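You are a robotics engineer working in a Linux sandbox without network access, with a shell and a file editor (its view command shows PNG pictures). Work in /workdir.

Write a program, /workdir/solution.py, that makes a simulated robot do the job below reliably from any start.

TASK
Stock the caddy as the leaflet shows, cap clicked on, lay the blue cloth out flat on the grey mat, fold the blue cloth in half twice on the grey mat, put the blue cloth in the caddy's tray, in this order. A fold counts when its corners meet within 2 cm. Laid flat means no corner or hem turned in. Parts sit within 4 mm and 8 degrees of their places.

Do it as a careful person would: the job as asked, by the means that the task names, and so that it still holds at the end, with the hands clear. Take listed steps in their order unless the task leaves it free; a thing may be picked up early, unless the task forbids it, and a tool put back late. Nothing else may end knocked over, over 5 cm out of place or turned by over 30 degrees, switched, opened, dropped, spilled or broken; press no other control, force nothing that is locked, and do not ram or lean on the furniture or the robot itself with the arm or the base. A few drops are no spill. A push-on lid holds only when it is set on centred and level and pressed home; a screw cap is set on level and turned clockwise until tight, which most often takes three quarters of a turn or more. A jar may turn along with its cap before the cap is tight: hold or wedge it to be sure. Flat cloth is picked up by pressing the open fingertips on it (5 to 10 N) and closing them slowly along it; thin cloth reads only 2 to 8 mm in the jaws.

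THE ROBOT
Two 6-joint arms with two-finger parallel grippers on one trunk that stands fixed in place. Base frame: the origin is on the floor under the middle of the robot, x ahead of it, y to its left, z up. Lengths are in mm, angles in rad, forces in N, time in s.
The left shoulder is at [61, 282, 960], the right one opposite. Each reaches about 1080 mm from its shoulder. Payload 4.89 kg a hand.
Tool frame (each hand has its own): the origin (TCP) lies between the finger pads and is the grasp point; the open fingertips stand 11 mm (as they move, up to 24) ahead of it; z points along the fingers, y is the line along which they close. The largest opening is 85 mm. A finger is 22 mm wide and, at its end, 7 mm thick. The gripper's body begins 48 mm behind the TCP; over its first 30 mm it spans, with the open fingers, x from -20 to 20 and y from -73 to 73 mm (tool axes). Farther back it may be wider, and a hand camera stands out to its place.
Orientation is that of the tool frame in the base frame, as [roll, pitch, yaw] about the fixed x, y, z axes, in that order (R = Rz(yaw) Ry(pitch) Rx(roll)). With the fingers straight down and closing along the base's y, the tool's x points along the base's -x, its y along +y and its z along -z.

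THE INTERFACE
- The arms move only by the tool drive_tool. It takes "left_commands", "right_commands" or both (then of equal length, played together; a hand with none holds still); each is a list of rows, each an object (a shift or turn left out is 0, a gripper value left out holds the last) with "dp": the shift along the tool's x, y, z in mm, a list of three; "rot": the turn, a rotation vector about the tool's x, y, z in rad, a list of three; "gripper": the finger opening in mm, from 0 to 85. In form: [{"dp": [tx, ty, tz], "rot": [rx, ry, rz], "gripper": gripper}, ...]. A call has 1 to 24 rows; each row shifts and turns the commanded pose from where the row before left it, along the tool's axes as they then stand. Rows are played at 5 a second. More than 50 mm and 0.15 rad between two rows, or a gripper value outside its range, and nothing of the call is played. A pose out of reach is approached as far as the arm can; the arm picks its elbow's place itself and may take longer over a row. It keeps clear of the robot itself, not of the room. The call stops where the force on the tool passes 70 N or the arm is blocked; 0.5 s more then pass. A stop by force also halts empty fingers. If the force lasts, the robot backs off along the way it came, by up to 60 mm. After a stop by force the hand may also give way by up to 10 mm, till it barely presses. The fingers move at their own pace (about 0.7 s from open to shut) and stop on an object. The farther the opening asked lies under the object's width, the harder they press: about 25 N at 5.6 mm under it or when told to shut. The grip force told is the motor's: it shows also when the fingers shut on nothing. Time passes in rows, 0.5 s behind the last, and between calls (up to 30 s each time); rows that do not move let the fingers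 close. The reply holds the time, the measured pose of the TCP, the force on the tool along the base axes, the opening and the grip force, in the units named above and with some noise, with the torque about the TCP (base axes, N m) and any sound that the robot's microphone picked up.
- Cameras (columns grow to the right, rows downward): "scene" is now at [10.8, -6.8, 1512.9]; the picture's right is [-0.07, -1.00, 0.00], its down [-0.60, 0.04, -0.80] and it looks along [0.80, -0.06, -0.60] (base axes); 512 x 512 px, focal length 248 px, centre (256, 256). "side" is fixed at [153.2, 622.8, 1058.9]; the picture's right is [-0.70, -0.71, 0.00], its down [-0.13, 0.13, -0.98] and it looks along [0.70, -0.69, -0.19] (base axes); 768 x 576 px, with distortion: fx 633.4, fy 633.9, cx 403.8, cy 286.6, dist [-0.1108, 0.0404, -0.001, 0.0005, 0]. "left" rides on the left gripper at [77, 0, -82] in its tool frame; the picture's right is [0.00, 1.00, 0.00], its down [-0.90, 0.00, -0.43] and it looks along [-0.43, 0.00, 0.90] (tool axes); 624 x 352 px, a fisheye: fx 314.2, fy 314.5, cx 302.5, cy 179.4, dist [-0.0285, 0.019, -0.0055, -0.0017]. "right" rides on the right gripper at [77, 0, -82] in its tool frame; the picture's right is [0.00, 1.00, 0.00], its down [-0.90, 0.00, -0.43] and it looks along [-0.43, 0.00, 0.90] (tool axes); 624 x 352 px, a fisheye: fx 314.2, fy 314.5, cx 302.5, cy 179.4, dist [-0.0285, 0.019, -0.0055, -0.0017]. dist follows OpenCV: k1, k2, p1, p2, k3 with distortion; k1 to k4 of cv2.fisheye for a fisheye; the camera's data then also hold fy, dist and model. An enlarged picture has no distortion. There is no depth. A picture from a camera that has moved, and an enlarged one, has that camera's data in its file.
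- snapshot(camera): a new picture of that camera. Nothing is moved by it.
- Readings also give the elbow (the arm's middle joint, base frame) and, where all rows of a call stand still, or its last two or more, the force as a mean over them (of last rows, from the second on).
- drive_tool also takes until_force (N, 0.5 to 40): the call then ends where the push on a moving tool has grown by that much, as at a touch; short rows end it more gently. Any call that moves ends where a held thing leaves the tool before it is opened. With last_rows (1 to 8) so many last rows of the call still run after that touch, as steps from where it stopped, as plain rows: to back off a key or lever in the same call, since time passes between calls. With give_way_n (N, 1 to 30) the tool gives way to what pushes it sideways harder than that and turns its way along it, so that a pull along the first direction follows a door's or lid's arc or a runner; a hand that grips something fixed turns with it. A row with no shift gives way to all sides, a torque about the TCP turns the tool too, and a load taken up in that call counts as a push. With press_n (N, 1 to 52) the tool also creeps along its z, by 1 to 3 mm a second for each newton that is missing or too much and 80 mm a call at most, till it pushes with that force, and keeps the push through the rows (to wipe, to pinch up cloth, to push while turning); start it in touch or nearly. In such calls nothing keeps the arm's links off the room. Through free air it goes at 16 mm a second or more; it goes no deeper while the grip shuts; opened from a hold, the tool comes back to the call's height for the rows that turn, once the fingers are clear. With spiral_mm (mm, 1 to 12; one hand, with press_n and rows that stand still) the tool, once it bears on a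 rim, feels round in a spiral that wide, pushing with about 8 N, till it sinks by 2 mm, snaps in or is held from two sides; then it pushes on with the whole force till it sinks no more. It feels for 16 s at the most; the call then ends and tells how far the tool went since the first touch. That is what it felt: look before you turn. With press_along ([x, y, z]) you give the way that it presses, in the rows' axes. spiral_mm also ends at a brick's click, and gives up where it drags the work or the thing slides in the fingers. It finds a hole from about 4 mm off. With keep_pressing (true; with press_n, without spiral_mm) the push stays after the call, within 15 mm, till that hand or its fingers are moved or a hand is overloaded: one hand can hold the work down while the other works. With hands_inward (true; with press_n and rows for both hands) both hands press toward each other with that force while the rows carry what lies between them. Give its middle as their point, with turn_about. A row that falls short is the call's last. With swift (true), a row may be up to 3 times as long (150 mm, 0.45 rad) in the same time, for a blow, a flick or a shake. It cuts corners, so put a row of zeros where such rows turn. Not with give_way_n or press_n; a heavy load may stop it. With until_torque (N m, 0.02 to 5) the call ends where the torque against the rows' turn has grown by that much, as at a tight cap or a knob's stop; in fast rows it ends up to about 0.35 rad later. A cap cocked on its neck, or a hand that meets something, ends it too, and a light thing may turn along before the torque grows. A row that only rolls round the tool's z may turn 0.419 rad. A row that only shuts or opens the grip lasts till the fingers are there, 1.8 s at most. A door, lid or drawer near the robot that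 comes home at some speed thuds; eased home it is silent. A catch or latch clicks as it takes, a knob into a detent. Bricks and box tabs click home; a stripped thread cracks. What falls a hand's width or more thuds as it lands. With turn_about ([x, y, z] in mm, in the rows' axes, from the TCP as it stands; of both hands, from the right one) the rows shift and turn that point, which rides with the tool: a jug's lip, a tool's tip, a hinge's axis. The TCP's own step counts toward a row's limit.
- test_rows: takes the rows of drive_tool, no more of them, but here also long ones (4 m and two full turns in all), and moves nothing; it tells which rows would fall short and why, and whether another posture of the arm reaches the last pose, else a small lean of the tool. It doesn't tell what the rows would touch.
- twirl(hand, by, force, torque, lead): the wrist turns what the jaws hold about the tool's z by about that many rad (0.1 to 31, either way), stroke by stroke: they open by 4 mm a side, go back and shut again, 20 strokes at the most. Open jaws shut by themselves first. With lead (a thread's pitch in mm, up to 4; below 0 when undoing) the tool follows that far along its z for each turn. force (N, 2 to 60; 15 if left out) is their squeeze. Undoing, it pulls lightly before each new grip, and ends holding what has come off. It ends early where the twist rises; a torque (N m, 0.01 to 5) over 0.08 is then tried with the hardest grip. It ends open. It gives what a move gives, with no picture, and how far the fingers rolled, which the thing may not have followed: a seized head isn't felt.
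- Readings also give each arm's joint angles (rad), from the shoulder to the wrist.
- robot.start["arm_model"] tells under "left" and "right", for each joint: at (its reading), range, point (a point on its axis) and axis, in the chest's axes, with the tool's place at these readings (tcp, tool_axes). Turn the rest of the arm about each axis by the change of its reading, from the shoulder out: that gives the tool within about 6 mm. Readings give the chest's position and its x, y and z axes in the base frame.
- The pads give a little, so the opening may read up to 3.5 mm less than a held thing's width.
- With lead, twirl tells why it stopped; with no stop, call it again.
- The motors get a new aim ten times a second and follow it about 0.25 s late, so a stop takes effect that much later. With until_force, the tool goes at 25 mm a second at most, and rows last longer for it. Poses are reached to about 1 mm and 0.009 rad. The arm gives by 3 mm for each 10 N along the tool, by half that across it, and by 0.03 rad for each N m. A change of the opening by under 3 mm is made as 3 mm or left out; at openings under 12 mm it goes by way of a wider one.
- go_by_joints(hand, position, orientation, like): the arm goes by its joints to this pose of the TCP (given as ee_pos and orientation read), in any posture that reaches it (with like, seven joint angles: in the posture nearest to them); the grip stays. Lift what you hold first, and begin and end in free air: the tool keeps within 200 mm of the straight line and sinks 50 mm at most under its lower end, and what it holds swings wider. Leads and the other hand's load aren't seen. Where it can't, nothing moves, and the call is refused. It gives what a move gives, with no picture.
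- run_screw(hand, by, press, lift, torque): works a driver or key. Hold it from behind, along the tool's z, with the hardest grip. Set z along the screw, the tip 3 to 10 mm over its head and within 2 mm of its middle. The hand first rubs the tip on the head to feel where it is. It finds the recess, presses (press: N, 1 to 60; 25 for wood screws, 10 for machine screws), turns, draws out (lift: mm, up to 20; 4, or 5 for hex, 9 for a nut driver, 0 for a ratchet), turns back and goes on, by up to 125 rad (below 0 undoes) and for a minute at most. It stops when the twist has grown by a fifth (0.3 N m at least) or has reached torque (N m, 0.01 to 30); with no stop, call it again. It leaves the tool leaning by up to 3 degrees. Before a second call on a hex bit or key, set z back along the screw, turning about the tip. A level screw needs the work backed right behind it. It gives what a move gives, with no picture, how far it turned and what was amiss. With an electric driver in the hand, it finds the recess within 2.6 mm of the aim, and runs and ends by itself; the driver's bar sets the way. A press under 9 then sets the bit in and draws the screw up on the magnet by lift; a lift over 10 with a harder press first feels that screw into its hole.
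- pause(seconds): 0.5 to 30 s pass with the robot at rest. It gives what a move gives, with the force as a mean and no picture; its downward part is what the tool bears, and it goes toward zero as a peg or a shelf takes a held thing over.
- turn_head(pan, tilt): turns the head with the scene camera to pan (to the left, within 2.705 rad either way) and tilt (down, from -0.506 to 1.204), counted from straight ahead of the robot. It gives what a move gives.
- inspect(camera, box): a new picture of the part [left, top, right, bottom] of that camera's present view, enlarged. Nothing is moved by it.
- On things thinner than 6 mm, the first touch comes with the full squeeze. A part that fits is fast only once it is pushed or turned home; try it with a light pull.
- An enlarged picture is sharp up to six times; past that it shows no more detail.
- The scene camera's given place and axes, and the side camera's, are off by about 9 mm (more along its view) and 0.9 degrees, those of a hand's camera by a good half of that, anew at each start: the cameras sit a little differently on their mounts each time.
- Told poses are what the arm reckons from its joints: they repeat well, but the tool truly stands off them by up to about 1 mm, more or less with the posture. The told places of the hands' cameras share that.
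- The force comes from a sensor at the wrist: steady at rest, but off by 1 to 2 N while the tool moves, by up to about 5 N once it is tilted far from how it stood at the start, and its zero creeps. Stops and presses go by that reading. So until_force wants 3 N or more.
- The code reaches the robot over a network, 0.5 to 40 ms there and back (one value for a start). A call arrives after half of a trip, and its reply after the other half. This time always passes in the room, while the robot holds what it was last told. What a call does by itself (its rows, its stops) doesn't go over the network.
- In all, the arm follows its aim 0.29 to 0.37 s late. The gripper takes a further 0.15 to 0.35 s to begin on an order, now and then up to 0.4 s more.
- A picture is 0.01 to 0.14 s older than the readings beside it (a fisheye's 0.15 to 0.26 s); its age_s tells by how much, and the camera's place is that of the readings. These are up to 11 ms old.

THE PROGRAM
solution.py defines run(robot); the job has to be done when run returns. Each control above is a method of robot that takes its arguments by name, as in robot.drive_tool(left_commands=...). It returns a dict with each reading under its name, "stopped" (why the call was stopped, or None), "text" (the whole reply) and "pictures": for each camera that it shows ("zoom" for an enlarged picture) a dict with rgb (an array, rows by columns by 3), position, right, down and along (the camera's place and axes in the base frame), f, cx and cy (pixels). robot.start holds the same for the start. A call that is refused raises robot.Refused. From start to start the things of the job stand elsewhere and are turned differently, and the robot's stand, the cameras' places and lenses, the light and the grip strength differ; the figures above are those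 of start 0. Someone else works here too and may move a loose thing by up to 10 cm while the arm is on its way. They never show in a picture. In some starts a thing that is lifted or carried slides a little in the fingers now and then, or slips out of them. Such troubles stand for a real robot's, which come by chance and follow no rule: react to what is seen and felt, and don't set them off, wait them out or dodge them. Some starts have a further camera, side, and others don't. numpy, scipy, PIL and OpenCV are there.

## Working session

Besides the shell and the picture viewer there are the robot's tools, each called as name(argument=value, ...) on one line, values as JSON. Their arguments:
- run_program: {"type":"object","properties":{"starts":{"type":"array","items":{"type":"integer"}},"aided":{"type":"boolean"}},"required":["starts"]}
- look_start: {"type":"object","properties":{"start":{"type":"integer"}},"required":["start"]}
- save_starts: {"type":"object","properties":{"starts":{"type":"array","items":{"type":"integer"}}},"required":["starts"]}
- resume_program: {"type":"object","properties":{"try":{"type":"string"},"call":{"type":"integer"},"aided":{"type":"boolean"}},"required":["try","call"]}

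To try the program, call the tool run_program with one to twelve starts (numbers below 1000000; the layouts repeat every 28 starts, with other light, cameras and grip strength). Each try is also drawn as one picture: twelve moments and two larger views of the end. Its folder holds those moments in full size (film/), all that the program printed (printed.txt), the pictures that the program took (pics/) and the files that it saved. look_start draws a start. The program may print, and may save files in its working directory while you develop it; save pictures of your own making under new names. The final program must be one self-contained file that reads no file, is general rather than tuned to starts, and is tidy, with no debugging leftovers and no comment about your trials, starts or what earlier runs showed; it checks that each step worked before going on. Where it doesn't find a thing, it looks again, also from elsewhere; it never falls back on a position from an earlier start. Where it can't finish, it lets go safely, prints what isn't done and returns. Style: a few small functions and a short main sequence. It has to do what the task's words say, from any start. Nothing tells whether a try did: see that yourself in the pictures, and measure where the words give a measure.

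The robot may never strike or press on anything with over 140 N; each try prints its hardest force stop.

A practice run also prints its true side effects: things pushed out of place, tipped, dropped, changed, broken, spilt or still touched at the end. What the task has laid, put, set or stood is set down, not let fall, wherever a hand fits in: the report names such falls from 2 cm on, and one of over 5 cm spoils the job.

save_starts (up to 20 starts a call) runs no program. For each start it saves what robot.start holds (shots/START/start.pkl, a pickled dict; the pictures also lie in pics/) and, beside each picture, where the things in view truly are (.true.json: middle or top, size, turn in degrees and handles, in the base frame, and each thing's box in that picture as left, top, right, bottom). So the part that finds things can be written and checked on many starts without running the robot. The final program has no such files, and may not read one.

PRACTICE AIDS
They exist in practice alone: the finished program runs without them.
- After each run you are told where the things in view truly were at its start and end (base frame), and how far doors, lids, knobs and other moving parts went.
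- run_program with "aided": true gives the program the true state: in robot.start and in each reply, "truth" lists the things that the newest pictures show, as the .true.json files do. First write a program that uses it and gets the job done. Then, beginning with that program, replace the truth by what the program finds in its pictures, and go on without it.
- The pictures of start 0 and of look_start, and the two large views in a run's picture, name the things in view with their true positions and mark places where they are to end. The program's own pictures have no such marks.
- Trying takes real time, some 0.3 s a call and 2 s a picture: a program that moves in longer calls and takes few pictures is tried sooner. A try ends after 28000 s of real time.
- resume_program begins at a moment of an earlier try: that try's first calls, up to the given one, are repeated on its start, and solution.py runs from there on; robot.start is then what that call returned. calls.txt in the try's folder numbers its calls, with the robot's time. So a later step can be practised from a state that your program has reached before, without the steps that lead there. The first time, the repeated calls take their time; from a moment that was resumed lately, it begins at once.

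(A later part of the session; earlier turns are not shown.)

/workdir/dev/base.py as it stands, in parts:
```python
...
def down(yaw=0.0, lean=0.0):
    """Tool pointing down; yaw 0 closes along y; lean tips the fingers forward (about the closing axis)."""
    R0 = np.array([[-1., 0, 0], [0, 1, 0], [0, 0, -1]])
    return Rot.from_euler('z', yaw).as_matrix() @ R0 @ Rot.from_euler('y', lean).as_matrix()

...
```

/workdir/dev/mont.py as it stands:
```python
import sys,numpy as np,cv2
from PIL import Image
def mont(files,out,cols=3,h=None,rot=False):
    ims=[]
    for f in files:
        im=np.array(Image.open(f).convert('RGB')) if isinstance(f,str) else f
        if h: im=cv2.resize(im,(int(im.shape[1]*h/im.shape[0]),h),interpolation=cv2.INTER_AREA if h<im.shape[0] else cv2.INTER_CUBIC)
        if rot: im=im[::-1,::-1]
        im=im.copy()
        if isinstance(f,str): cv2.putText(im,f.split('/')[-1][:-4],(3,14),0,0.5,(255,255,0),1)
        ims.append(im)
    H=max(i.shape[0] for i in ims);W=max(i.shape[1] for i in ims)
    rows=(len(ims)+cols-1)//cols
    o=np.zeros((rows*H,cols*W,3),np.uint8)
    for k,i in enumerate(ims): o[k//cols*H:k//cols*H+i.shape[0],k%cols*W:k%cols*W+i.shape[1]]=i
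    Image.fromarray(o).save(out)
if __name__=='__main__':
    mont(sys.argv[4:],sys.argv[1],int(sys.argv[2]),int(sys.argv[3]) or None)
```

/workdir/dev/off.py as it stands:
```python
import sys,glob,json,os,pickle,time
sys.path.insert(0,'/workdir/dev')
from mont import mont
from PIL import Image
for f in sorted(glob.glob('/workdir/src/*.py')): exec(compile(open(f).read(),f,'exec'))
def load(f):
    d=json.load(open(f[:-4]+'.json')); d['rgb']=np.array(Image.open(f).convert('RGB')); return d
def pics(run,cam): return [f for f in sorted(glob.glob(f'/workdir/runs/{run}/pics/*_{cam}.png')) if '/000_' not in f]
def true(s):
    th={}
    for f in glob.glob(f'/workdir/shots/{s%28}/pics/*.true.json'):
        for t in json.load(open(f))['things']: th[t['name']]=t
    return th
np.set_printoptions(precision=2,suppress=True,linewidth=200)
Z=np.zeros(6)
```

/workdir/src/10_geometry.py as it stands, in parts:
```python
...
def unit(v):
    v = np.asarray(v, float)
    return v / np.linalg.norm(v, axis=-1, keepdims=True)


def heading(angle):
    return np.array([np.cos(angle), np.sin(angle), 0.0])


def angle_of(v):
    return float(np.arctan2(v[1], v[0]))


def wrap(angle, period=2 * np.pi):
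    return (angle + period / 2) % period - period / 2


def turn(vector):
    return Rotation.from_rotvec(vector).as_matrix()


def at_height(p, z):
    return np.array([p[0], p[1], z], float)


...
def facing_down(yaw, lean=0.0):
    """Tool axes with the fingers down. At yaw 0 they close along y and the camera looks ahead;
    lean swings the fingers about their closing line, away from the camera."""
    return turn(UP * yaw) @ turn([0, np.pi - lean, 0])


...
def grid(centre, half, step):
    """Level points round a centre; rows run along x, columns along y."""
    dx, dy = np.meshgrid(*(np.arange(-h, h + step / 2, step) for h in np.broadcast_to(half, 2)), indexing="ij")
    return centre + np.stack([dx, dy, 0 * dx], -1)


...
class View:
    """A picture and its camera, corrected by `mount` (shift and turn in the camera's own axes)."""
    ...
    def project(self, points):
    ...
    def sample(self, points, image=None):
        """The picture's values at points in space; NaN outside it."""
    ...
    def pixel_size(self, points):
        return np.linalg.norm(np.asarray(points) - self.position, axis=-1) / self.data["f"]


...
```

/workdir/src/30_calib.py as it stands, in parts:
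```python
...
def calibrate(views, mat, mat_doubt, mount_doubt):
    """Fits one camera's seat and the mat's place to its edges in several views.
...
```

```bash
cd /workdir; cat > src/20_rig.py <<'E'
# ---------------------------------------------------------------- the robot

HANDS = ("left", "right")
SIDE = {"left": 1.0, "right": -1.0}


class Trouble(Exception):
    """A step has failed for good."""


def tip_ahead(opening):
    """How far the fingertips stand ahead of the TCP."""
    return 11 + 13 * (1 - (opening / 85.0) ** 2.6)


def yaw_of(R):
    return wrap(angle_of(R[:, 1]) - np.pi / 2)


def raised(pose, dz):
    return Pose(pose.p + UP * dz, pose.R)


def between(a, b, t):
    """A pose on the way from a to b; the wrist never turns through its half-turn stop."""
    yaw_a, yaw_b = yaw_of(a.R), yaw_of(b.R)
    A, B = turn(-UP * yaw_a) @ a.R, turn(-UP * yaw_b) @ b.R
    swing = Rotation.from_matrix(A.T @ B).as_rotvec()
    return Pose(a.p + t * (b.p - a.p), turn(UP * (yaw_a + t * (yaw_b - yaw_a))) @ A @ turn(t * swing))


def row_between(a, b):
    return {"dp": (a.R.T @ (b.p - a.p)).tolist(), "rot": Rotation.from_matrix(a.R.T @ b.R).as_rotvec().tolist()}


def slack(hand, pose):
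    """How much reach the arm has to spare at a pose, in mm."""
    fingers = pose.R[:, 2]
    wrist = pose.p - 242 * fingers - [60, 420 * SIDE[hand], 960]
    swing = angle_of(wrist) + SIDE[hand] * np.arcsin(min(1, 127 / np.hypot(*wrist[:2])))
    normal = heading(swing + np.pi / 2)
    joint = wrist - 100 * unit(np.cross(fingers, normal))
    return 803 - np.linalg.norm(joint - normal * (joint @ normal))


def rest_pose(hand):
    return Pose(np.array([600.0, 480 * SIDE[hand], 1100]), facing_down(0))


class Rig:
    """The robot, its latest readings and the seats of its cameras."""

    def __init__(self, robot):
        self.robot = robot
        self.reading = robot.start
        self.lenses = dict(robot.start["pictures"])
        self.seen_from = {hand: self.pose(hand) for hand in HANDS}
        self.mounts = {camera: np.zeros(6) for camera in ("scene", *HANDS)}

    def pose(self, hand):
        return Pose(np.array(self.reading[hand + "_ee_pos"], float),
                    Rotation.from_euler("xyz", self.reading[hand + "_orientation"]).as_matrix())

    def width(self, hand):
        return self.reading[hand + "_gripper_width"]

    def squeeze(self, hand):
        return self.reading[hand + "_grasp_force"]

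    def drive(self, rows, **options):
        """Plays rows, given for each hand; tells whether they ran to their end."""
        for k in range(0, len(next(iter(rows.values()))), 24):
            commands = {hand + "_commands": rows[hand][k:k + 24] for hand in rows}
            self.reading = self.robot.drive_tool(**commands, **options)
            if self.reading["stopped"]:
                return False
        return True

    def follow(self, *goals, step=40.0, grip=None, **options):
        """Moves through goals, each a pose for one or both hands; tells whether the last was reached."""
        now = {hand: self.pose(hand) for hand in goals[0]}
        rows = {hand: [] for hand in now}
        for goal in goals:
            count = 1
            for hand, pose in goal.items():
                angle = 20 * np.linalg.norm(row_between(now[hand], between(now[hand], pose, 0.05))["rot"])
                count = max(count, np.linalg.norm(pose.p - now[hand].p) / step, angle / 0.13)
            for hand, pose in goal.items():
                way = [between(now[hand], pose, t) for t in np.linspace(0, 1, int(np.ceil(count)) + 1)]
                rows[hand] += [row_between(a, b) for a, b in zip(way, way[1:])]
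            now = goal
        if grip is not None:
            for hand in rows:
                rows[hand][0]["gripper"] = float(grip)
        return self.drive(rows, **options) and all(np.linalg.norm(self.pose(h).p - now[h].p) < 8 for h in now)

    def move(self, hand, *poses, **options):
        return self.follow(*({hand: pose} for pose in poses), **options)

    def settle(self, goal):
        """Takes out what a move has left over."""
        return self.drive({hand: [row_between(self.pose(hand), pose), {}] for hand, pose in goal.items()})

    def grip(self, hands, opening):
        return self.drive({hand: [{"gripper": float(opening)}, {}] for hand in hands})

    def over(self, hand, pose, level):
        """The way to a pose: up to a level, across, and down."""
        now = self.pose(hand)
        return [Pose(at_height(now.p, max(level, now.p[2])), now.R)][:int(now.p[2] < level - 5)] + \
               [Pose(at_height(pose.p, max(level, pose.p[2])), pose.R), pose][:1 + int(pose.p[2] < level - 5)]

    def turn_head(self, pan, tilt):
        self.reading = self.robot.turn_head(pan=float(pan), tilt=float(tilt))
        self.look("scene")

    def lens(self, camera):
        """The camera as it stands now, with its last picture."""
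        data = dict(self.lenses[camera])
        if camera in HANDS:
            then, now = self.seen_from[camera], self.pose(camera)
            R = now.R @ then.R.T
            data.update({key: R @ data[key] for key in ("right", "down", "along")})
            data["position"] = now.p + R @ (np.asarray(data["position"]) - then.p)
        return View(data, self.mounts[camera])

    def look(self, camera, at=None):
        """A new picture; enlarged on the points `at`, if they are given."""
        if at is None:
            data = self.lenses[camera] = self.robot.snapshot(camera=camera)["pictures"][camera]
            if camera in HANDS:
                self.seen_from[camera] = self.pose(camera)
        else:
            lens = self.lens(camera)
            uv = lens.project(np.reshape(at, (-1, 3)))
            size = np.array(lens.rgb.shape[1::-1])
            low = np.clip(uv.min(0), 0, size - 60)
            box = np.r_[low, np.clip(uv.max(0), low + 60, size)]
            data = self.robot.inspect(camera=camera, box=[int(v) for v in box])["pictures"]["zoom"]
        return View(data, self.mounts[camera])
E
cat > src/40_parts.py <<'E'
# ---------------------------------------------------------------- finding the parts

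Lie = namedtuple("Lie", "foot axis")            # the middle of a part's foot, and its axis from there


class Part:
    """A round part. `shape` lists its pieces as (paint, heights, radii, ends), where ends names the
    rims that show: f at the foot, t on top, o all round a bright top."""

    def __init__(self, name, shape, hold_at, socket, leans):
        self.name, self.hold_at, self.socket, self.leans = name, hold_at, socket, leans
        self.heights = np.concatenate([piece[1] for piece in shape]).astype(float)
        self.radii = np.concatenate([piece[2] for piece in shape]).astype(float)
        self.height = self.heights[-1]
        self.paint = shape[0][0]
        rows = []
        for paint, z, r, ends in shape:
            if paint:
                for h in np.arange(z[0] + 3, z[-1] - 2, 4.0):
                    slope = np.interp(h - 0.5, z, r) - np.interp(h + 0.5, z, r)
                    rows.append((paint, h, np.interp(h, z, r), slope, np.nan))
                rims = {"f": [(0, -1)], "t": [(-1, 1)], "o": [(-1, 1), (-1, -1)]}
                for i, slope in (rim for end in ends for rim in rims[end]):
                    rows += [(paint, z[i], r[i], slope, spread) for spread in (0.3, 0.6, 0.85, 0.98)]
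        self.paints = np.array([row[0] for row in rows] * 2)
        self.rows = np.array([(*row[1:], side) for side in (1, -1) for row in rows]).T

    def radius(self, height):
        return np.interp(height, self.heights, self.radii)

    def outline(self, axis, sight):
        """Points of the outline seen along sight lines, from the foot, and their outward directions."""
        z, r, slope, spread, side = self.rows
        across = unit(np.cross(axis, sight) + 1e-9)
        away = np.cross(across, axis)
        lean = -slope * (sight @ axis / np.maximum(np.sum(sight * away, -1), 1e-6))[:, None]
        c = np.where(np.isnan(spread), np.clip(lean, -1, 1), spread * np.sign(lean))[..., None]
        out = c * away[:, None] + side[:, None] * np.sqrt(1 - c * c) * across[:, None]
        normal = out + slope[:, None] * axis
        normal -= sight[:, None] * np.sum(normal * sight[:, None], -1, keepdims=True)
        return z[:, None] * axis + r[:, None] * out, unit(normal + 1e-9)

    def balls(self, lie):
        """The part as a row of balls: their middles and radii."""
        z = np.linspace(4, self.height - 4, int(self.height / 8) + 1)
        return lie.foot + z[:, None] * lie.axis, self.radius(z)


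def ramp(x, none, full):
    return np.clip((x - none) / (full - none), 0, 1)


def tones(rgb):
    """Red against green, blue against green, and brightness, all as logarithms."""
    r, g, b = np.moveaxis(np.log(rgb + 4), -1, 0)
    return r - g, b - g, np.log(rgb.sum(-1) + 12)


def painted(paint, rgb):
    red, blue, _ = tones(rgb)
    if paint == "teal":
        return ramp(red, -0.2, -0.5) * ramp(blue, 0.35, 0.15)
    if paint == "blue":
        return ramp(blue - red, 0.55, 0.85) * ramp(blue, 0.2, 0.35)
    if paint == "red":
        return ramp(red, 0.7, 1.05)
    if paint == "yellow":
        return ramp(blue, -1.0, -1.45) * ramp(red, 0.6, 0.45)
    if paint == "white":
        return ramp(abs(red), 0.3, 0.15) * ramp(abs(blue), 0.35, 0.2)
    return ramp(abs(red - 0.15), 0.55, 0.35) * ramp(blue, 0.45, 0.25)


def contrast(paint, inner, outer):
    """How much an edge looks like that of a thing of this paint, from 0 to 1."""
    if paint not in ("white", "black"):
        return np.maximum(painted(paint, inner) - painted(paint, outer), 0)
    brighter = tones(inner)[2] - tones(outer)[2]
    return painted(paint, inner) * (ramp(brighter, 0.05, 0.6) if paint == "white" else ramp(brighter, -0.15, -0.8))


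def match(part, view, feet, axis, margin):
    """How well the part's outline fits the picture, for each place of its foot."""
    middle = feet + axis * part.height / 2
    points, normals = part.outline(axis, unit(middle - view.position))
    normals = normals * np.maximum(margin, view.pixel_size(middle))[:, None, None]
    inner, outer = (view.sample(feet[:, None] + points + sign * normals) for sign in (-1, 1))
    total = 0
    for paint in set(part.paints):
        mine = part.paints == paint
        total = total + np.nansum(contrast(paint, inner[:, mine], outer[:, mine]), -1)
    return total / len(part.paints)
E
cat > /tmp/p.py <<'E'
CLEANER = Part("screen cleaner", [("teal", [0, 62, 72], [15, 15, 10.5], "f"), (None, [72, 82], [9.2, 9.2], ""),
                                  ("white", [82, 93], [5.5, 5.5], "t")], 54, 0, (0, 0.3, 0.6))
CAP = Part("sprayer cap", [("white", [0, 26], [12.5, 12.5], "fo")], 27, 0, (0, 0.3, 0.6))
BLOWER = Part("dust blower", [("black", [0, 23], [12, 12], ""),
                              ("red", [23, 27, 33, 41, 49, 57, 65, 73, 78], [13, 17, 21, 23.3, 24, 23.3, 21, 14, 8], ""),
                              ("black", [78, 112], [4.5, 2], "")], 54, 1, (0.6,))
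BRUSH = Part("lens brush", [("black", [0, 58], [7, 7], "f"), (None, [58, 70, 86, 94], [7, 7, 8.5, 5], "")], 54, 2, (0, 0.3, 0.6))
SWABS = Part("swab tube", [("yellow", [0, 70], [10, 10], "f"), ("white", [70, 82], [10.5, 10.5], "o")], 55, 3, (0, 0.3, 0.6))
PARTS=(CLEANER,CAP,BLOWER,BRUSH,SWABS)
E
cat > /tmp/c2.py <<'E'
exec(open('/workdir/dev/off.py').read()); exec(open('/tmp/p.py').read())
M=pickle.load(open('dev/mounts010.pkl','rb'))
S=[0,1,3,4,6,9,10,11,17,18,20,22]
for f,cam in (('006_zoom','scene'),('057_zoom','left'),('056_left','left')):
  print(f)
  for s in S:
    T=true(s); v=View(load(f'runs/010_start{s}/pics/{f}.png'),M[(s,cam)]); line=f'{s:2d} '
    t0=time.time()
    for p in PARTS:
        c=at_height(T[p.name]['centre'],740)
        feet=grid(np.array([920,280,740.]),170,3).reshape(-1,3)
        sc=match(p,v,feet,UP,2.5); b=feet[np.argmax(sc)]
        far=np.linalg.norm(feet-c,axis=1)>12; other=sc[far].max(); near=sc[~far].max()
        for half,step,m in ((3,1,1.2),(1,0.25,0.7)):
            feet=grid(b,half,step).reshape(-1,3); s2=match(p,v,feet,UP,m); b=feet[np.argmax(s2)]
        line+=f'| {near:.2f} {other:.2f} {s2.max():.2f} {b[0]-c[0]:5.1f} {b[1]-c[1]:5.1f} '
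    print(line,round(time.time()-t0,1))
E
python3 /tmp/c2.py
```

```text
006_zoom
 0 | 0.89 0.59 0.70   0.0   0.2 | 0.70 0.49 0.64  -0.8  -0.8 | 0.88 0.57 0.51  -3.0  -0.2 | 0.92 0.68 0.89   0.0   0.8 | 0.86 0.66 0.72  -0.5  -0.8  1.4
 1 | 0.88 0.55 0.61  -1.0  -1.2 | 0.87 0.52 0.73  -2.0  -0.8 | 0.91 0.64 0.56  -4.0  -2.2 | 0.95 0.68 0.81  -2.8  -1.2 | 0.82 0.66 0.71  -2.0  -1.8  1.3
 3 | 0.84 0.55 0.55   4.0  -2.5 | 0.81 0.48 0.57  -0.5  -1.5 | 0.91 0.52 0.55  -1.2  -3.0 | 0.93 0.69 0.70   2.2  -1.2 | 0.89 0.68 0.78   1.5  -2.8  1.2
 4 | 0.83 0.65 0.66   0.5   2.8 | 0.86 0.45 0.73  -1.2   2.0 | 0.88 0.51 0.49  -4.0   1.0 | 0.94 0.70 0.85  -0.5   2.0 | 0.85 0.66 0.71   0.2   2.2  1.3
 6 | 0.93 0.58 0.59   2.0   0.2 | 0.79 0.48 0.64   0.8   0.0 | 0.89 0.50 0.58  -2.0  -0.5 | 0.91 0.69 0.83   2.5   0.5 | 0.88 0.67 0.74   2.0  -0.8  1.2
 9 | 0.91 0.52 0.63  -0.5   0.0 | 0.82 0.53 0.70  -1.0   0.5 | 0.90 0.61 0.57  -2.5  -0.5 | 0.95 0.73 0.94  -0.8   1.5 | 0.88 0.68 0.76  -1.0   0.8  1.3
10 | 0.85 0.53 0.49   3.2   0.8 | 0.77 0.35 0.66   0.2  -0.5 | 0.80 0.41 0.51  -0.5  -0.8 | 0.89 0.76 0.65   3.8   0.0 | 0.88 0.67 0.82   0.0  -1.0  1.2
11 | 0.85 0.58 0.65   1.8  -0.5 | 0.79 0.52 0.78   0.8  -1.0 | 0.86 0.53 0.53   0.8  -0.8 | 0.93 0.69 0.86   0.5  -0.2 | 0.83 0.66 0.68   1.0  -1.0  1.3
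17 | 0.88 0.55 0.65   0.5   0.5 | 0.81 0.55 0.78  -1.2  -0.2 | 0.87 0.58 0.61  -2.2  -1.5 | 0.95 0.70 0.89   2.0  -0.2 | 0.84 0.64 0.67   0.0  -1.0  1.2
18 | 0.92 0.55 0.60   1.0   0.2 | 0.80 0.53 0.68  -0.8  -0.5 | 0.74 0.48 0.47  -4.0  -0.2 | 0.75 0.75 0.62   9.0   2.8 | 0.85 0.68 0.70   0.2   0.2  1.2
20 | 0.90 0.57 0.70   2.0  -1.0 | 0.79 0.51 0.59   0.8  -1.2 | 0.91 0.51 0.56  -0.5  -2.0 | 0.92 0.75 0.88   6.8  -0.2 | 0.89 0.66 0.72   2.0  -2.0  1.2
22 | 0.90 0.56 0.59   1.2   0.2 | 0.80 0.51 0.65   0.8   0.2 | 0.93 0.54 0.55  -1.0  -0.8 | 0.96 0.71 0.87   0.5   0.8 | 0.86 0.66 0.78   1.2   1.0  1.2
057_zoom
 0 | 0.71 0.54 0.58   0.2  -1.5 | 0.59 0.77 0.56  -9.2 100.2 | 0.69 0.46 0.43   1.2  -2.0 | 0.93 0.78 0.94   1.0  -1.0 | 0.83 0.32 0.60   1.0  -1.8  1.3
 1 | 0.67 0.51 0.51  -0.5  -2.0 | 0.35 0.85 0.64  -5.8 142.8 | 0.67 0.51 0.49  -0.2  -2.0 | 0.95 0.72 0.94  -0.5  -1.8 | 0.72 0.20 0.60  -0.5  -0.8  1.2
 3 | 0.73 0.57 0.54   1.0  -3.2 | 0.45 0.62 0.42 153.2  96.8 | 0.76 0.37 0.49  -0.2  -2.0 | 0.95 0.71 0.83   0.0  -1.0 | 0.87 0.43 0.58   0.5  -1.2  1.2
 4 | 0.72 0.54 0.60  -1.0   1.8 | 0.64 0.74 0.55 129.2 139.2 | 0.59 0.56 0.37   0.8   2.8 | 0.56 0.63 0.39   5.8 -26.8 | 0.85 0.42 0.60   0.2   2.2  1.2
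 6 | 0.79 0.53 0.57   1.2   0.0 | 0.71 0.88 0.64 -33.2 100.2 | 0.78 0.53 0.51   0.0   4.2 | 0.75 0.70 0.70   0.0  -0.2 | 0.82 0.31 0.62   1.2   0.8  1.2
 9 | 0.50 0.36 0.41  -1.0  -1.8 | 0.77 0.67 0.68  -0.5   1.8 | 0.69 0.52 0.52  -0.8  -0.2 | 0.94 0.68 0.92  -0.8   2.0 | 0.82 0.42 0.67  -1.2   0.8  1.3
10 | 0.63 0.48 0.34   2.8   0.0 | 0.68 0.58 0.54   2.2   0.0 | 0.68 0.50 0.37   2.8   0.5 | 0.83 0.69 0.59   3.8  -1.8 | 0.84 0.53 0.77   1.5   0.2  1.3
11 | 0.84 0.51 0.62   3.5  -0.5 | 0.73 0.73 0.61   2.8   0.8 | 0.67 0.51 0.44   2.8   0.0 | 0.95 0.70 0.98   2.0  -0.5 | 0.80 0.30 0.71   1.8  -0.2  1.4
17 | 0.79 0.58 0.60  -0.5   0.2 | 0.35 0.64 0.37 -84.5 140.0 | 0.41 0.30 0.26   0.8  -2.0 | 0.89 0.69 0.81   0.2   0.0 | 0.87 0.44 0.71   0.2   0.0  1.3
18 | 0.66 0.53 0.36   1.2  -2.0 | 0.44 0.82 0.52  10.0 166.8 | 0.75 0.57 0.45   0.8  -0.2 | 0.45 0.63 0.36 -128.2 -36.8 | 0.75 0.24 0.52   1.2  -1.0  1.3
20 | 0.44 0.31 0.32  -1.2  -2.8 | 0.44 0.63 0.44 118.0 -11.8 | 0.69 0.47 0.39   0.5   1.2 | 0.92 0.69 0.75  -0.2   0.2 | 0.88 0.54 0.70  -0.2  -0.8  1.4
22 | 0.55 0.38 0.47   2.0  -0.5 | 0.59 0.72 0.59 -26.0 150.2 | 0.70 0.61 0.48   1.2   2.2 | 0.90 0.63 0.75   0.8   0.8 | 0.76 0.30 0.63   1.0   2.5  1.4
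056_left
 0 | 0.75 0.52 0.51   0.0  -7.5 | 0.57 0.75 0.57  -9.5 100.0 | 0.62 0.31 0.38   1.2  -3.0 | 0.94 0.78 0.91   0.8  -2.0 | 0.80 0.31 0.48   0.0  -2.5  1.7
 1 | 0.87 0.66 0.71  -0.8  -2.0 | 0.35 0.83 0.56  -6.2 142.2 | 0.57 0.34 0.43  -0.5  -3.0 | 0.90 0.71 0.96  -1.2  -0.2 | 0.63 0.21 0.41  -1.2  -1.0  1.7
 3 | 0.64 0.58 0.48   2.2  -5.2 | 0.38 0.52 0.34 153.0  96.2 | 0.60 0.35 0.43  -0.2  -4.2 | 0.90 0.71 0.78   0.0  -2.5 | 0.71 0.30 0.38   0.2  -2.5  1.6
 4 | 0.74 0.51 0.55  -1.5   1.2 | 0.49 0.76 0.55 129.2 139.5 | 0.51 0.45 0.36  -2.0  13.2 | 0.59 0.70 0.56   6.5 -29.0 | 0.75 0.31 0.44   0.8   3.0  1.6
 6 | 0.80 0.48 0.56   1.5  -1.8 | 0.58 0.83 0.67 -33.5 100.0 | 0.71 0.48 0.52   1.2  -0.8 | 0.68 0.56 0.76   0.0   1.8 | 0.77 0.31 0.51  -0.2   1.0  1.6
 9 | 0.53 0.39 0.37  -2.2  -9.0 | 0.65 0.60 0.55  -0.8   2.8 | 0.58 0.45 0.40  -3.0  12.2 | 0.95 0.66 0.91  -0.8   3.0 | 0.64 0.33 0.45  -2.5   1.0  1.6
10 | 0.45 0.44 0.30   3.2  -1.0 | 0.63 0.57 0.49   1.8  -0.2 | 0.57 0.41 0.42   2.2   2.8 | 0.89 0.71 0.53   3.0   0.0 | 0.81 0.53 0.71   1.2   0.2  1.5
11 | 0.83 0.55 0.57   3.5   0.0 | 0.66 0.70 0.46  43.5 160.8 | 0.60 0.41 0.38   3.0  -1.2 | 0.90 0.72 0.91   2.5  -1.0 | 0.77 0.29 0.51   1.8   0.0  1.5
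17 | 0.76 0.54 0.61  -1.8  -3.8 | 0.34 0.55 0.44 -87.2 134.2 | 0.69 0.51 0.53   0.2  -1.8 | 0.89 0.69 0.90  -0.2   0.2 | 0.85 0.40 0.50  -1.2  -0.2  1.6
18 | 0.47 0.45 0.35   2.5  -4.2 | 0.37 0.74 0.39  10.0 166.5 | 0.61 0.40 0.41   1.2  -2.0 | 0.45 0.70 0.57   9.2 -29.5 | 0.60 0.23 0.32   2.0  -0.8  1.6
20 | 0.45 0.35 0.30  -2.5 -10.5 | 0.46 0.58 0.39 118.2 -11.5 | 0.60 0.43 0.32   0.5   0.0 | 0.84 0.67 0.66  -0.2   0.2 | 0.80 0.46 0.48  -1.0  -0.5  2.9
22 | 0.70 0.53 0.50   2.8  -2.0 | 0.55 0.68 0.50 -26.2 150.5 | 0.55 0.46 0.42   1.2   0.5 | 0.68 0.67 0.93   0.8   2.5 | 0.76 0.28 0.47   1.0   2.2  2.9
```

```bash
cd /workdir; cat > /tmp/c3.py <<'E'
exec(open('/workdir/dev/off.py').read()); exec(open('/tmp/p.py').read())
S=[0,1,3,4,6,9,10,11,17,18,20,22]
def loc(p,v,c):
    b=c
    for half,step,m in ((9,1.5,2),(3,1,1.2),(1,0.25,0.7)):
        feet=grid(b,half,step).reshape(-1,3); s2=match(p,v,feet,UP,m); b=feet[np.argmax(s2)]
    return (b-c)[:2]
for s in S:
    T=true(s); r=f'010_start{s}'
    fl=pics(r,'left')[1:8:2]
    m0=Place(np.array([825,-50,740.]),0.0)
    out=f'{s:2d}'
    for doubt in ([50,50,0.5,0.1],[.05,.05,.05,0.0001]):
        mo,mat,n=calibrate([View(load(f),Z) for f in fl],m0,doubt,(5,0.009))
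        v=View(load(f'runs/{r}/pics/057_zoom.png'),mo)
        e=np.median([loc(p,v,at_height(T[p.name]['centre'],740)) for p in (CLEANER,BRUSH,SWABS)],0)
        ms,_,n2=calibrate([View(load(f'runs/{r}/pics/005_zoom.png'),Z)],mat,[.3,.3,.3,0.001],(9,0.016))
        v=View(load(f'runs/{r}/pics/006_zoom.png'),ms)
        e2=np.median([loc(p,v,at_height(T[p.name]['centre'],740)) for p in (CLEANER,BRUSH,SWABS)],0)
        out+=f' | mat {mat.centre-m0.centre} {mat.angle*1000:5.1f} n={n} L{e} S{e2}'
    print(out)
E
python3 /tmp/c3.py; grep -h -A12 -i "truly" runs/010_start10/*.txt | head -20; ls runs/010_start10
```

```text
 0 | mat [ 0.3  -0.36 -0.09]   1.1 n=293 L[ 1.  -1.5] S[0.   0.25] | mat [ 0.01 -0.03 -0.  ]   0.0 n=291 L[ 1. -2.] S[0.25 0.5 ]
 1 | mat [-1.61 -1.1   0.01]  -0.6 n=303 L[-0.5  -1.75] S[-1.   -1.25] | mat [-0.01 -0.04  0.  ]   0.0 n=260 L[-0.25  0.25] S[0.25 0.25]
 3 | mat [-1.37 -1.66  0.02]  -9.1 n=341 L[ 0.5  -2.25] S[ 1.5  -2.75] | mat [-0.02 -0.05  0.  ]   0.0 n=273 L[1.5 0.5] S[-0.25  0.  ]
 4 | mat [-0.44  1.6  -0.01]  -0.1 n=341 L[0.25 1.75] S[0.5  2.25] | mat [-0.01  0.04 -0.  ]  -0.0 n=319 L[0.5 2.5] S[0.75 0.75]
 6 | mat [ 0.56  0.09 -0.04]  -3.1 n=326 L[1.25 0.  ] S[2.25 0.25] | mat [ 0.02  0.02 -0.  ]  -0.0 n=323 L[ 1.  -0.5] S[1.  0.5]
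 9 | mat [-0.5   0.36  0.03]   1.3 n=319 L[-1.    0.75] S[-0.5   0.75] | mat [-0.02  0.01  0.  ]  -0.0 n=320 L[-1.25  1.25] S[-0.25  0.25]
10 | mat [ 0.45 -0.43  0.05]  -2.0 n=350 L[2.5  0.25] S[3.75 0.  ] | mat [ 0.02 -0.02  0.  ]   0.0 n=350 L[1.75 0.25] S[-1.    0.25]
11 | mat [ 0.83 -0.83  0.07]  -2.0 n=344 L[ 2.  -0.5] S[ 1.5 -0.5] | mat [ 0.03 -0.03  0.  ]   0.0 n=341 L[ 2.75 -1.  ] S[-0.5   0.25]
17 | mat [-0.65 -0.51 -0.02]  -2.4 n=380 L[0.25 0.25] S[ 1.5  -0.25] | mat [-0.03 -0.03  0.  ]   0.0 n=381 L[0.5  0.25] S[1.5 0.5]
18 | mat [ 0.11 -0.35 -0.09]   0.3 n=311 L[ 1.25 -2.25] S[1.   0.25] | mat [ 0.   -0.03  0.  ]   0.0 n=311 L[ 1.25 -2.25] S[1.5  1.25]
20 | mat [-0.58 -1.76 -0.02]  -7.3 n=382 L[-0.25 -0.75] S[ 2. -1.] | mat [-0.02 -0.05  0.  ]   0.0 n=374 L[ 0.5 -1. ] S[1.   0.75]
22 | mat [ 0.38  0.53 -0.05]  -1.4 n=309 L[1.  2.5] S[1.25 0.75] | mat [ 0.01  0.04 -0.  ]  -0.0 n=311 L[1.25 2.  ] S[0.5  0.25]
calls.txt
film
film.png
pics
printed.txt
solution.py
```

```bash
cd /workdir; cat > /tmp/c4.py <<'E'
exec(open('/workdir/dev/off.py').read()); exec(open('/tmp/p.py').read())
for p in ([908,-290,925],[908,-290,880],[908,-352,925],[908,-458,925]):
    print(p,[round(slack('right',Pose(np.array(p,float),facing_down(y,l)))) for y,l in ((np.pi/2,0),(np.pi/2,0.6),(0,0),(0,0.3),(1.0,0.3))])
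for p in ([675,-180,900],[865,100,900],[885,80,900],[735,-50,1040]):
    print(p,round(slack('left',Pose(np.array(p,float),facing_down(0,0)))))
for p in ([1038,161,790],[1038,161,890],[975,194,765],[975,194,890]):
    print(p,[round(slack('left',Pose(np.array(p,float),facing_down(-0.2,l)))) for l in (0,0.3,0.55,0.8)])
M=pickle.load(open('dev/mounts010.pkl','rb'))
ims=[]
for s in (0,1,22):
    T=true(s); v=View(load(f'runs/010_start{s}/pics/006_zoom.png'),M[(s,'scene')])
    for p in (CLEANER,BLOWER,BRUSH,SWABS,CAP):
        b=at_height(T[p.name]['centre'],740)
        for half,step,m in ((6,1,1.5),(1,0.25,0.7)):
            feet=grid(b,half,step).reshape(-1,3); s2=match(p,v,feet,UP,m); b=feet[np.argmax(s2)]
        if p is BLOWER: b=at_height(T[p.name]['centre'],740)+[0,b[1]-T[p.name]['centre'][1],0]
        sight=unit(b+UP*50-v.position); ac=unit(np.cross(sight,UP)); upv=np.cross(ac,sight)
        a,c=np.meshgrid(np.arange(-30,30,0.2),np.arange(65,-55,-0.2))
        im=np.nan_to_num(v.sample(b+UP*50+a[...,None]*ac+c[...,None]*upv)); im=(255*(im/255)**0.7).astype(np.uint8)
        if s==22: continue
        pts,_=p.outline(UP,sight[None]); q=pts[0]+b-v.position; q=q*(np.linalg.norm(b+UP*50-v.position)/(q@sight))[:,None]+v.position-b-UP*50
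        for x,y in zip(q@ac,q@upv): cv2.circle(im,(int((x+30)*5),int((65-y)*5)),1,(0,255,0),-1)
        ims.append(im)
mont(ims,'view/a.png',5)
E
python3 /tmp/c4.py
```

```text
[908, -290, 925] [26, 43, 26, 101, 76]
[908, -290, 880] [37, 53, 37, 111, 86]
[908, -352, 925] [33, 39, 33, 109, 79]
[908, -458, 925] [35, 21, 35, 111, 73]
[675, -180, 900] 31
[865, 100, 900] 25
[885, 80, 900] -1
[735, -50, 1040] 21
[1038, 161, 790] [-104, -34, 12, 40]
[1038, 161, 890] [-117, -43, 8, 44]
[975, 194, 765] [-32, 37, 81, 107]
[975, 194, 890] [-48, 26, 77, 114]
```

View /workdir/view/a.png

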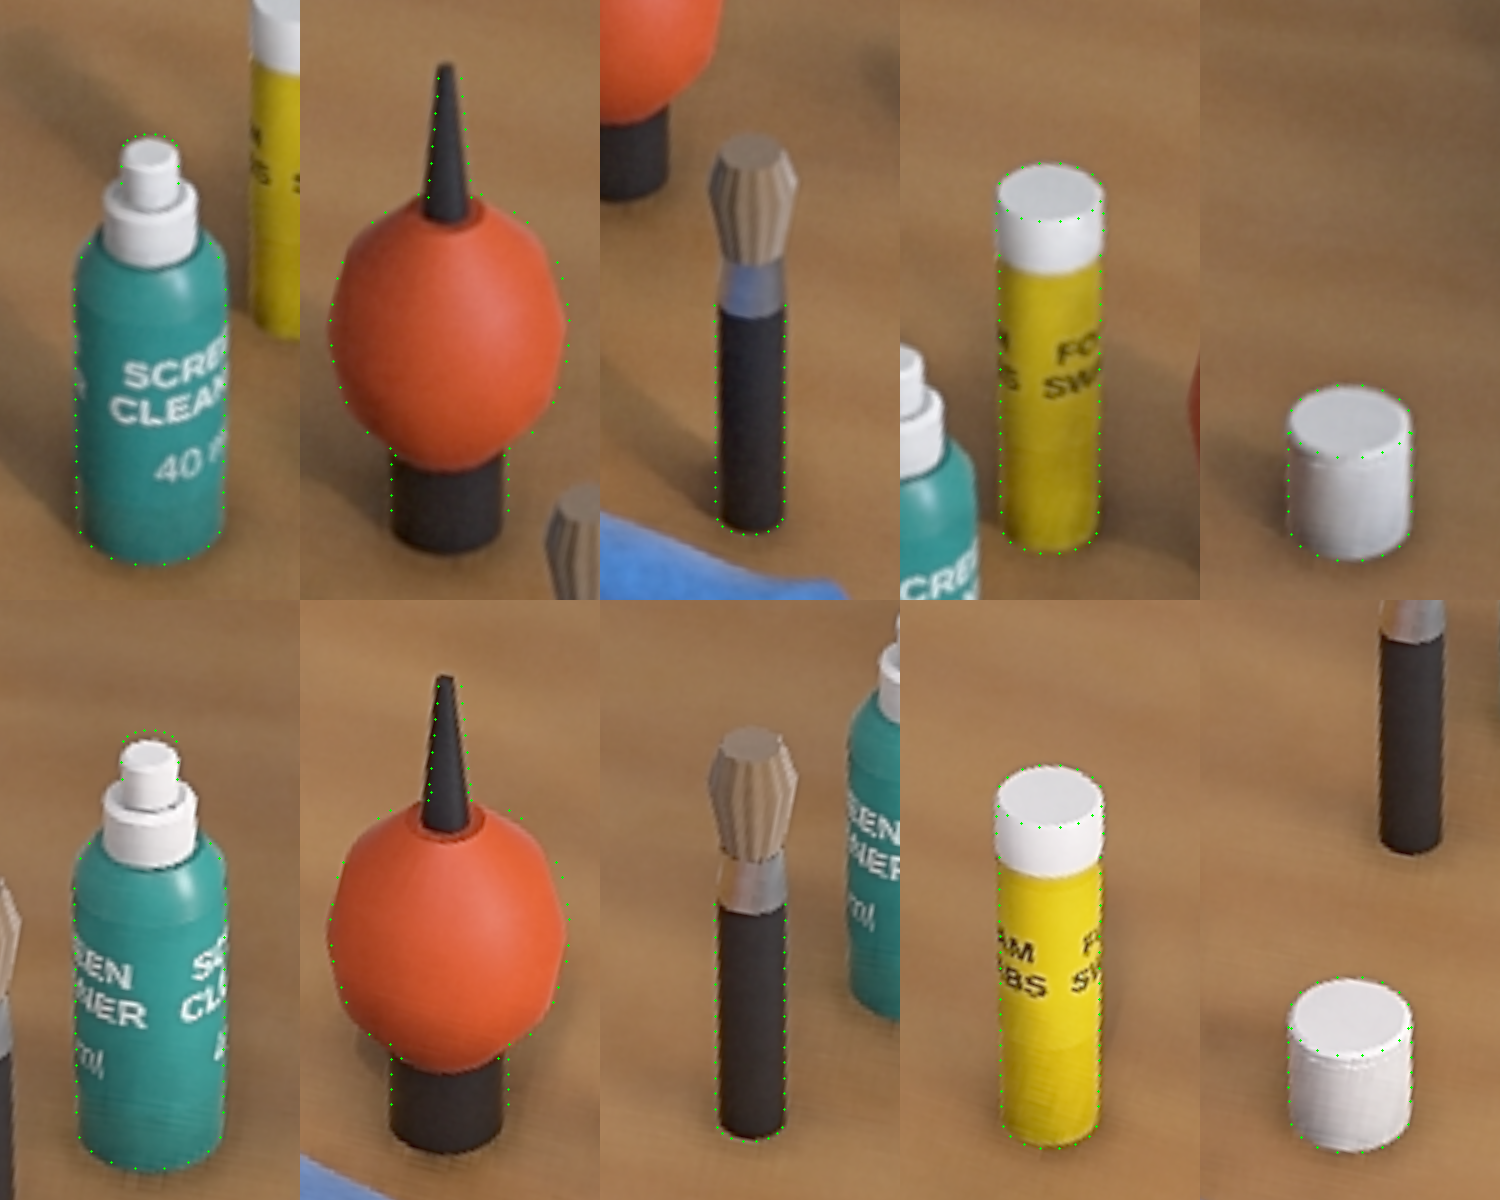

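```bash
cd /workdir; cat > /tmp/c5.py <<'E'
exec(open('/workdir/dev/off.py').read()); exec(open('/tmp/p.py').read())
S=[0,1,3,4,6,9,11,17,20,22]
m0=Place(np.array([825,-50,740.]),0.0)
V={}
for s in S:
    ms,_,n2=calibrate([View(load(f'runs/010_start{s}/pics/005_zoom.png'),Z)],m0,[.05,.05,.05,0.0001],(9,0.016))
    V[s]=(View(load(f'runs/010_start{s}/pics/006_zoom.png'),ms),true(s))
def tot(p):
    t=0
    for s,(v,T) in V.items():
        feet=grid(at_height(T[p.name]['centre'],740)+[0.5,0.3,0],(1.5,1.0),0.5).reshape(-1,3); t+=match(p,v,feet,UP,0.7).max()
    return t/len(V)
def fit(make,x):
    x=np.array(x,float); best=tot(make(x))
    for st in (1,1,0.5,0.5):
        for i in range(len(x)):
            for d in (st,-st):
                while True:
                    y=x.copy(); y[i]+=d
                    try: t=tot(make(y))
                    except Exception: break
                    if t>best+0.001: best,x=t,y
                    else: break
    print(best,x)
fit(lambda x: Part("dust blower", [("black", [0, 21], [x[0], x[0]], "f"),("red", [22, 32, 48, 64, 74, 78], list(x[1:7]), ""),("black", [78, x[9]], [x[7], x[8]], "t")], 54, 1, (0.6,)),[11.5,12,20,24,21,13,8,4.5,2,112])
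fit(lambda x: Part("screen cleaner", [("teal", [0, 62, 72], [x[0], x[0], x[1]], "f"), ("white", [72, 82], [x[2], x[2]], ""),("white", [82, x[4]], [x[3], x[3]], "o")], 54, 0, ()),[15,10.5,9.2,5.5,92])
fit(lambda x: Part("sprayer cap", [("white", [0, x[0]], [x[1], x[1]], "fo")], 27, 0, ()),[26,12.5])
M=pickle.load(open('dev/mounts010.pkl','rb'))
a=np.linspace(0,2*np.pi,36,endpoint=False); ring=np.stack([np.cos(a),np.sin(a),0*a],-1)
for s in S:
    out=f'{s:2d}'
    for f in ('029_right',):
      v=View(load(f'runs/010_start{s}/pics/{f}.png'),M[(s,'right')])
      for dy,ro in ((82,20),(20,17),(-36,12),(-86,15)):
        c=grid(np.array([908,-372+dy,766.]),5,0.25).reshape(-1,1,3); best=(0,)
        for r in np.arange(ro-1,ro+1.1,0.25):
            sc=np.nansum(contrast('white',v.sample(c+ring*(r-0.6)),v.sample(c+ring*(r+0.6))),-1)/36
            if sc.max()>best[0]: best=(sc.max(),r,c[np.argmax(sc),0,:2]-[908,-372])
        out+=f' | {best[0]:.2f} r{best[1]} {best[2]}' if best[0] else ' | -'
    print(out)
E
python3 /tmp/c5.py
```

```text
0.860868 [ 11.5  10.   20.   23.5  20.   10.5   8.    4.5   1.  112. ]
0.7693964 [14.5 11.   9.2  6.  91. ]
0.7026576 [25.5 12.5]
 0 | 0.66 r20.75 [ 2.25 81.25] | 0.68 r17.5 [ 1.75 18.75] | 0.69 r12.25 [  1.5  -37.25] | 0.18 r14.0 [  1.25 -85.5 ]
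 1 | 0.60 r20.75 [ 0.25 80.25] | 0.55 r17.5 [ 0.   18.25] | 0.68 r12.25 [ -0.25 -37.5 ] | 0.26 r14.0 [  0. -86.]
 3 | 0.68 r20.75 [ 1. 82.] | 0.65 r17.5 [ 0.75 19.5 ] | 0.77 r12.25 [  0.75 -37.  ] | -
 4 | 0.66 r20.75 [ 0.25 81.75] | 0.72 r17.5 [-0.5 19.5] | 0.75 r12.25 [ -1.  -36.5] | 0.07 r14.5 [ -1.5 -83.5]
 6 | 0.64 r20.75 [ 1. 82.] | 0.60 r17.5 [ 0.75 20.  ] | 0.69 r12.25 [  1. -36.] | 0.00 r16.0 [ -3. -81.]
 9 | 0.58 r20.5 [ 2.  80.5] | 0.51 r17.25 [ 1.5  18.25] | 0.47 r12.25 [  1.  -37.5] | 0.02 r16.0 [  0.75 -81.  ]
11 | 0.77 r20.5 [ 2.25 80.5 ] | 0.66 r17.25 [ 2.25 18.75] | 0.88 r12.25 [  2.5  -37.25] | 0.01 r16.0 [ -4.25 -81.  ]
17 | 0.61 r21.0 [ 1.   80.25] | 0.61 r17.5 [ 0.5 18. ] | 0.68 r12.25 [  0.25 -38.  ] | -
20 | 0.74 r20.5 [ 0.  81.5] | 0.71 r17.25 [-0.25 19.5 ] | 0.71 r12.25 [ -0.25 -36.25] | 0.31 r14.5 [ -0.5 -85.5]
22 | 0.56 r20.75 [ 1.5  80.75] | 0.57 r17.5 [ 0.25 18.75] | 0.60 r12.25 [ -0.5  -37.25] | 0.01 r16.0 [ -4.75 -81.  ]
```

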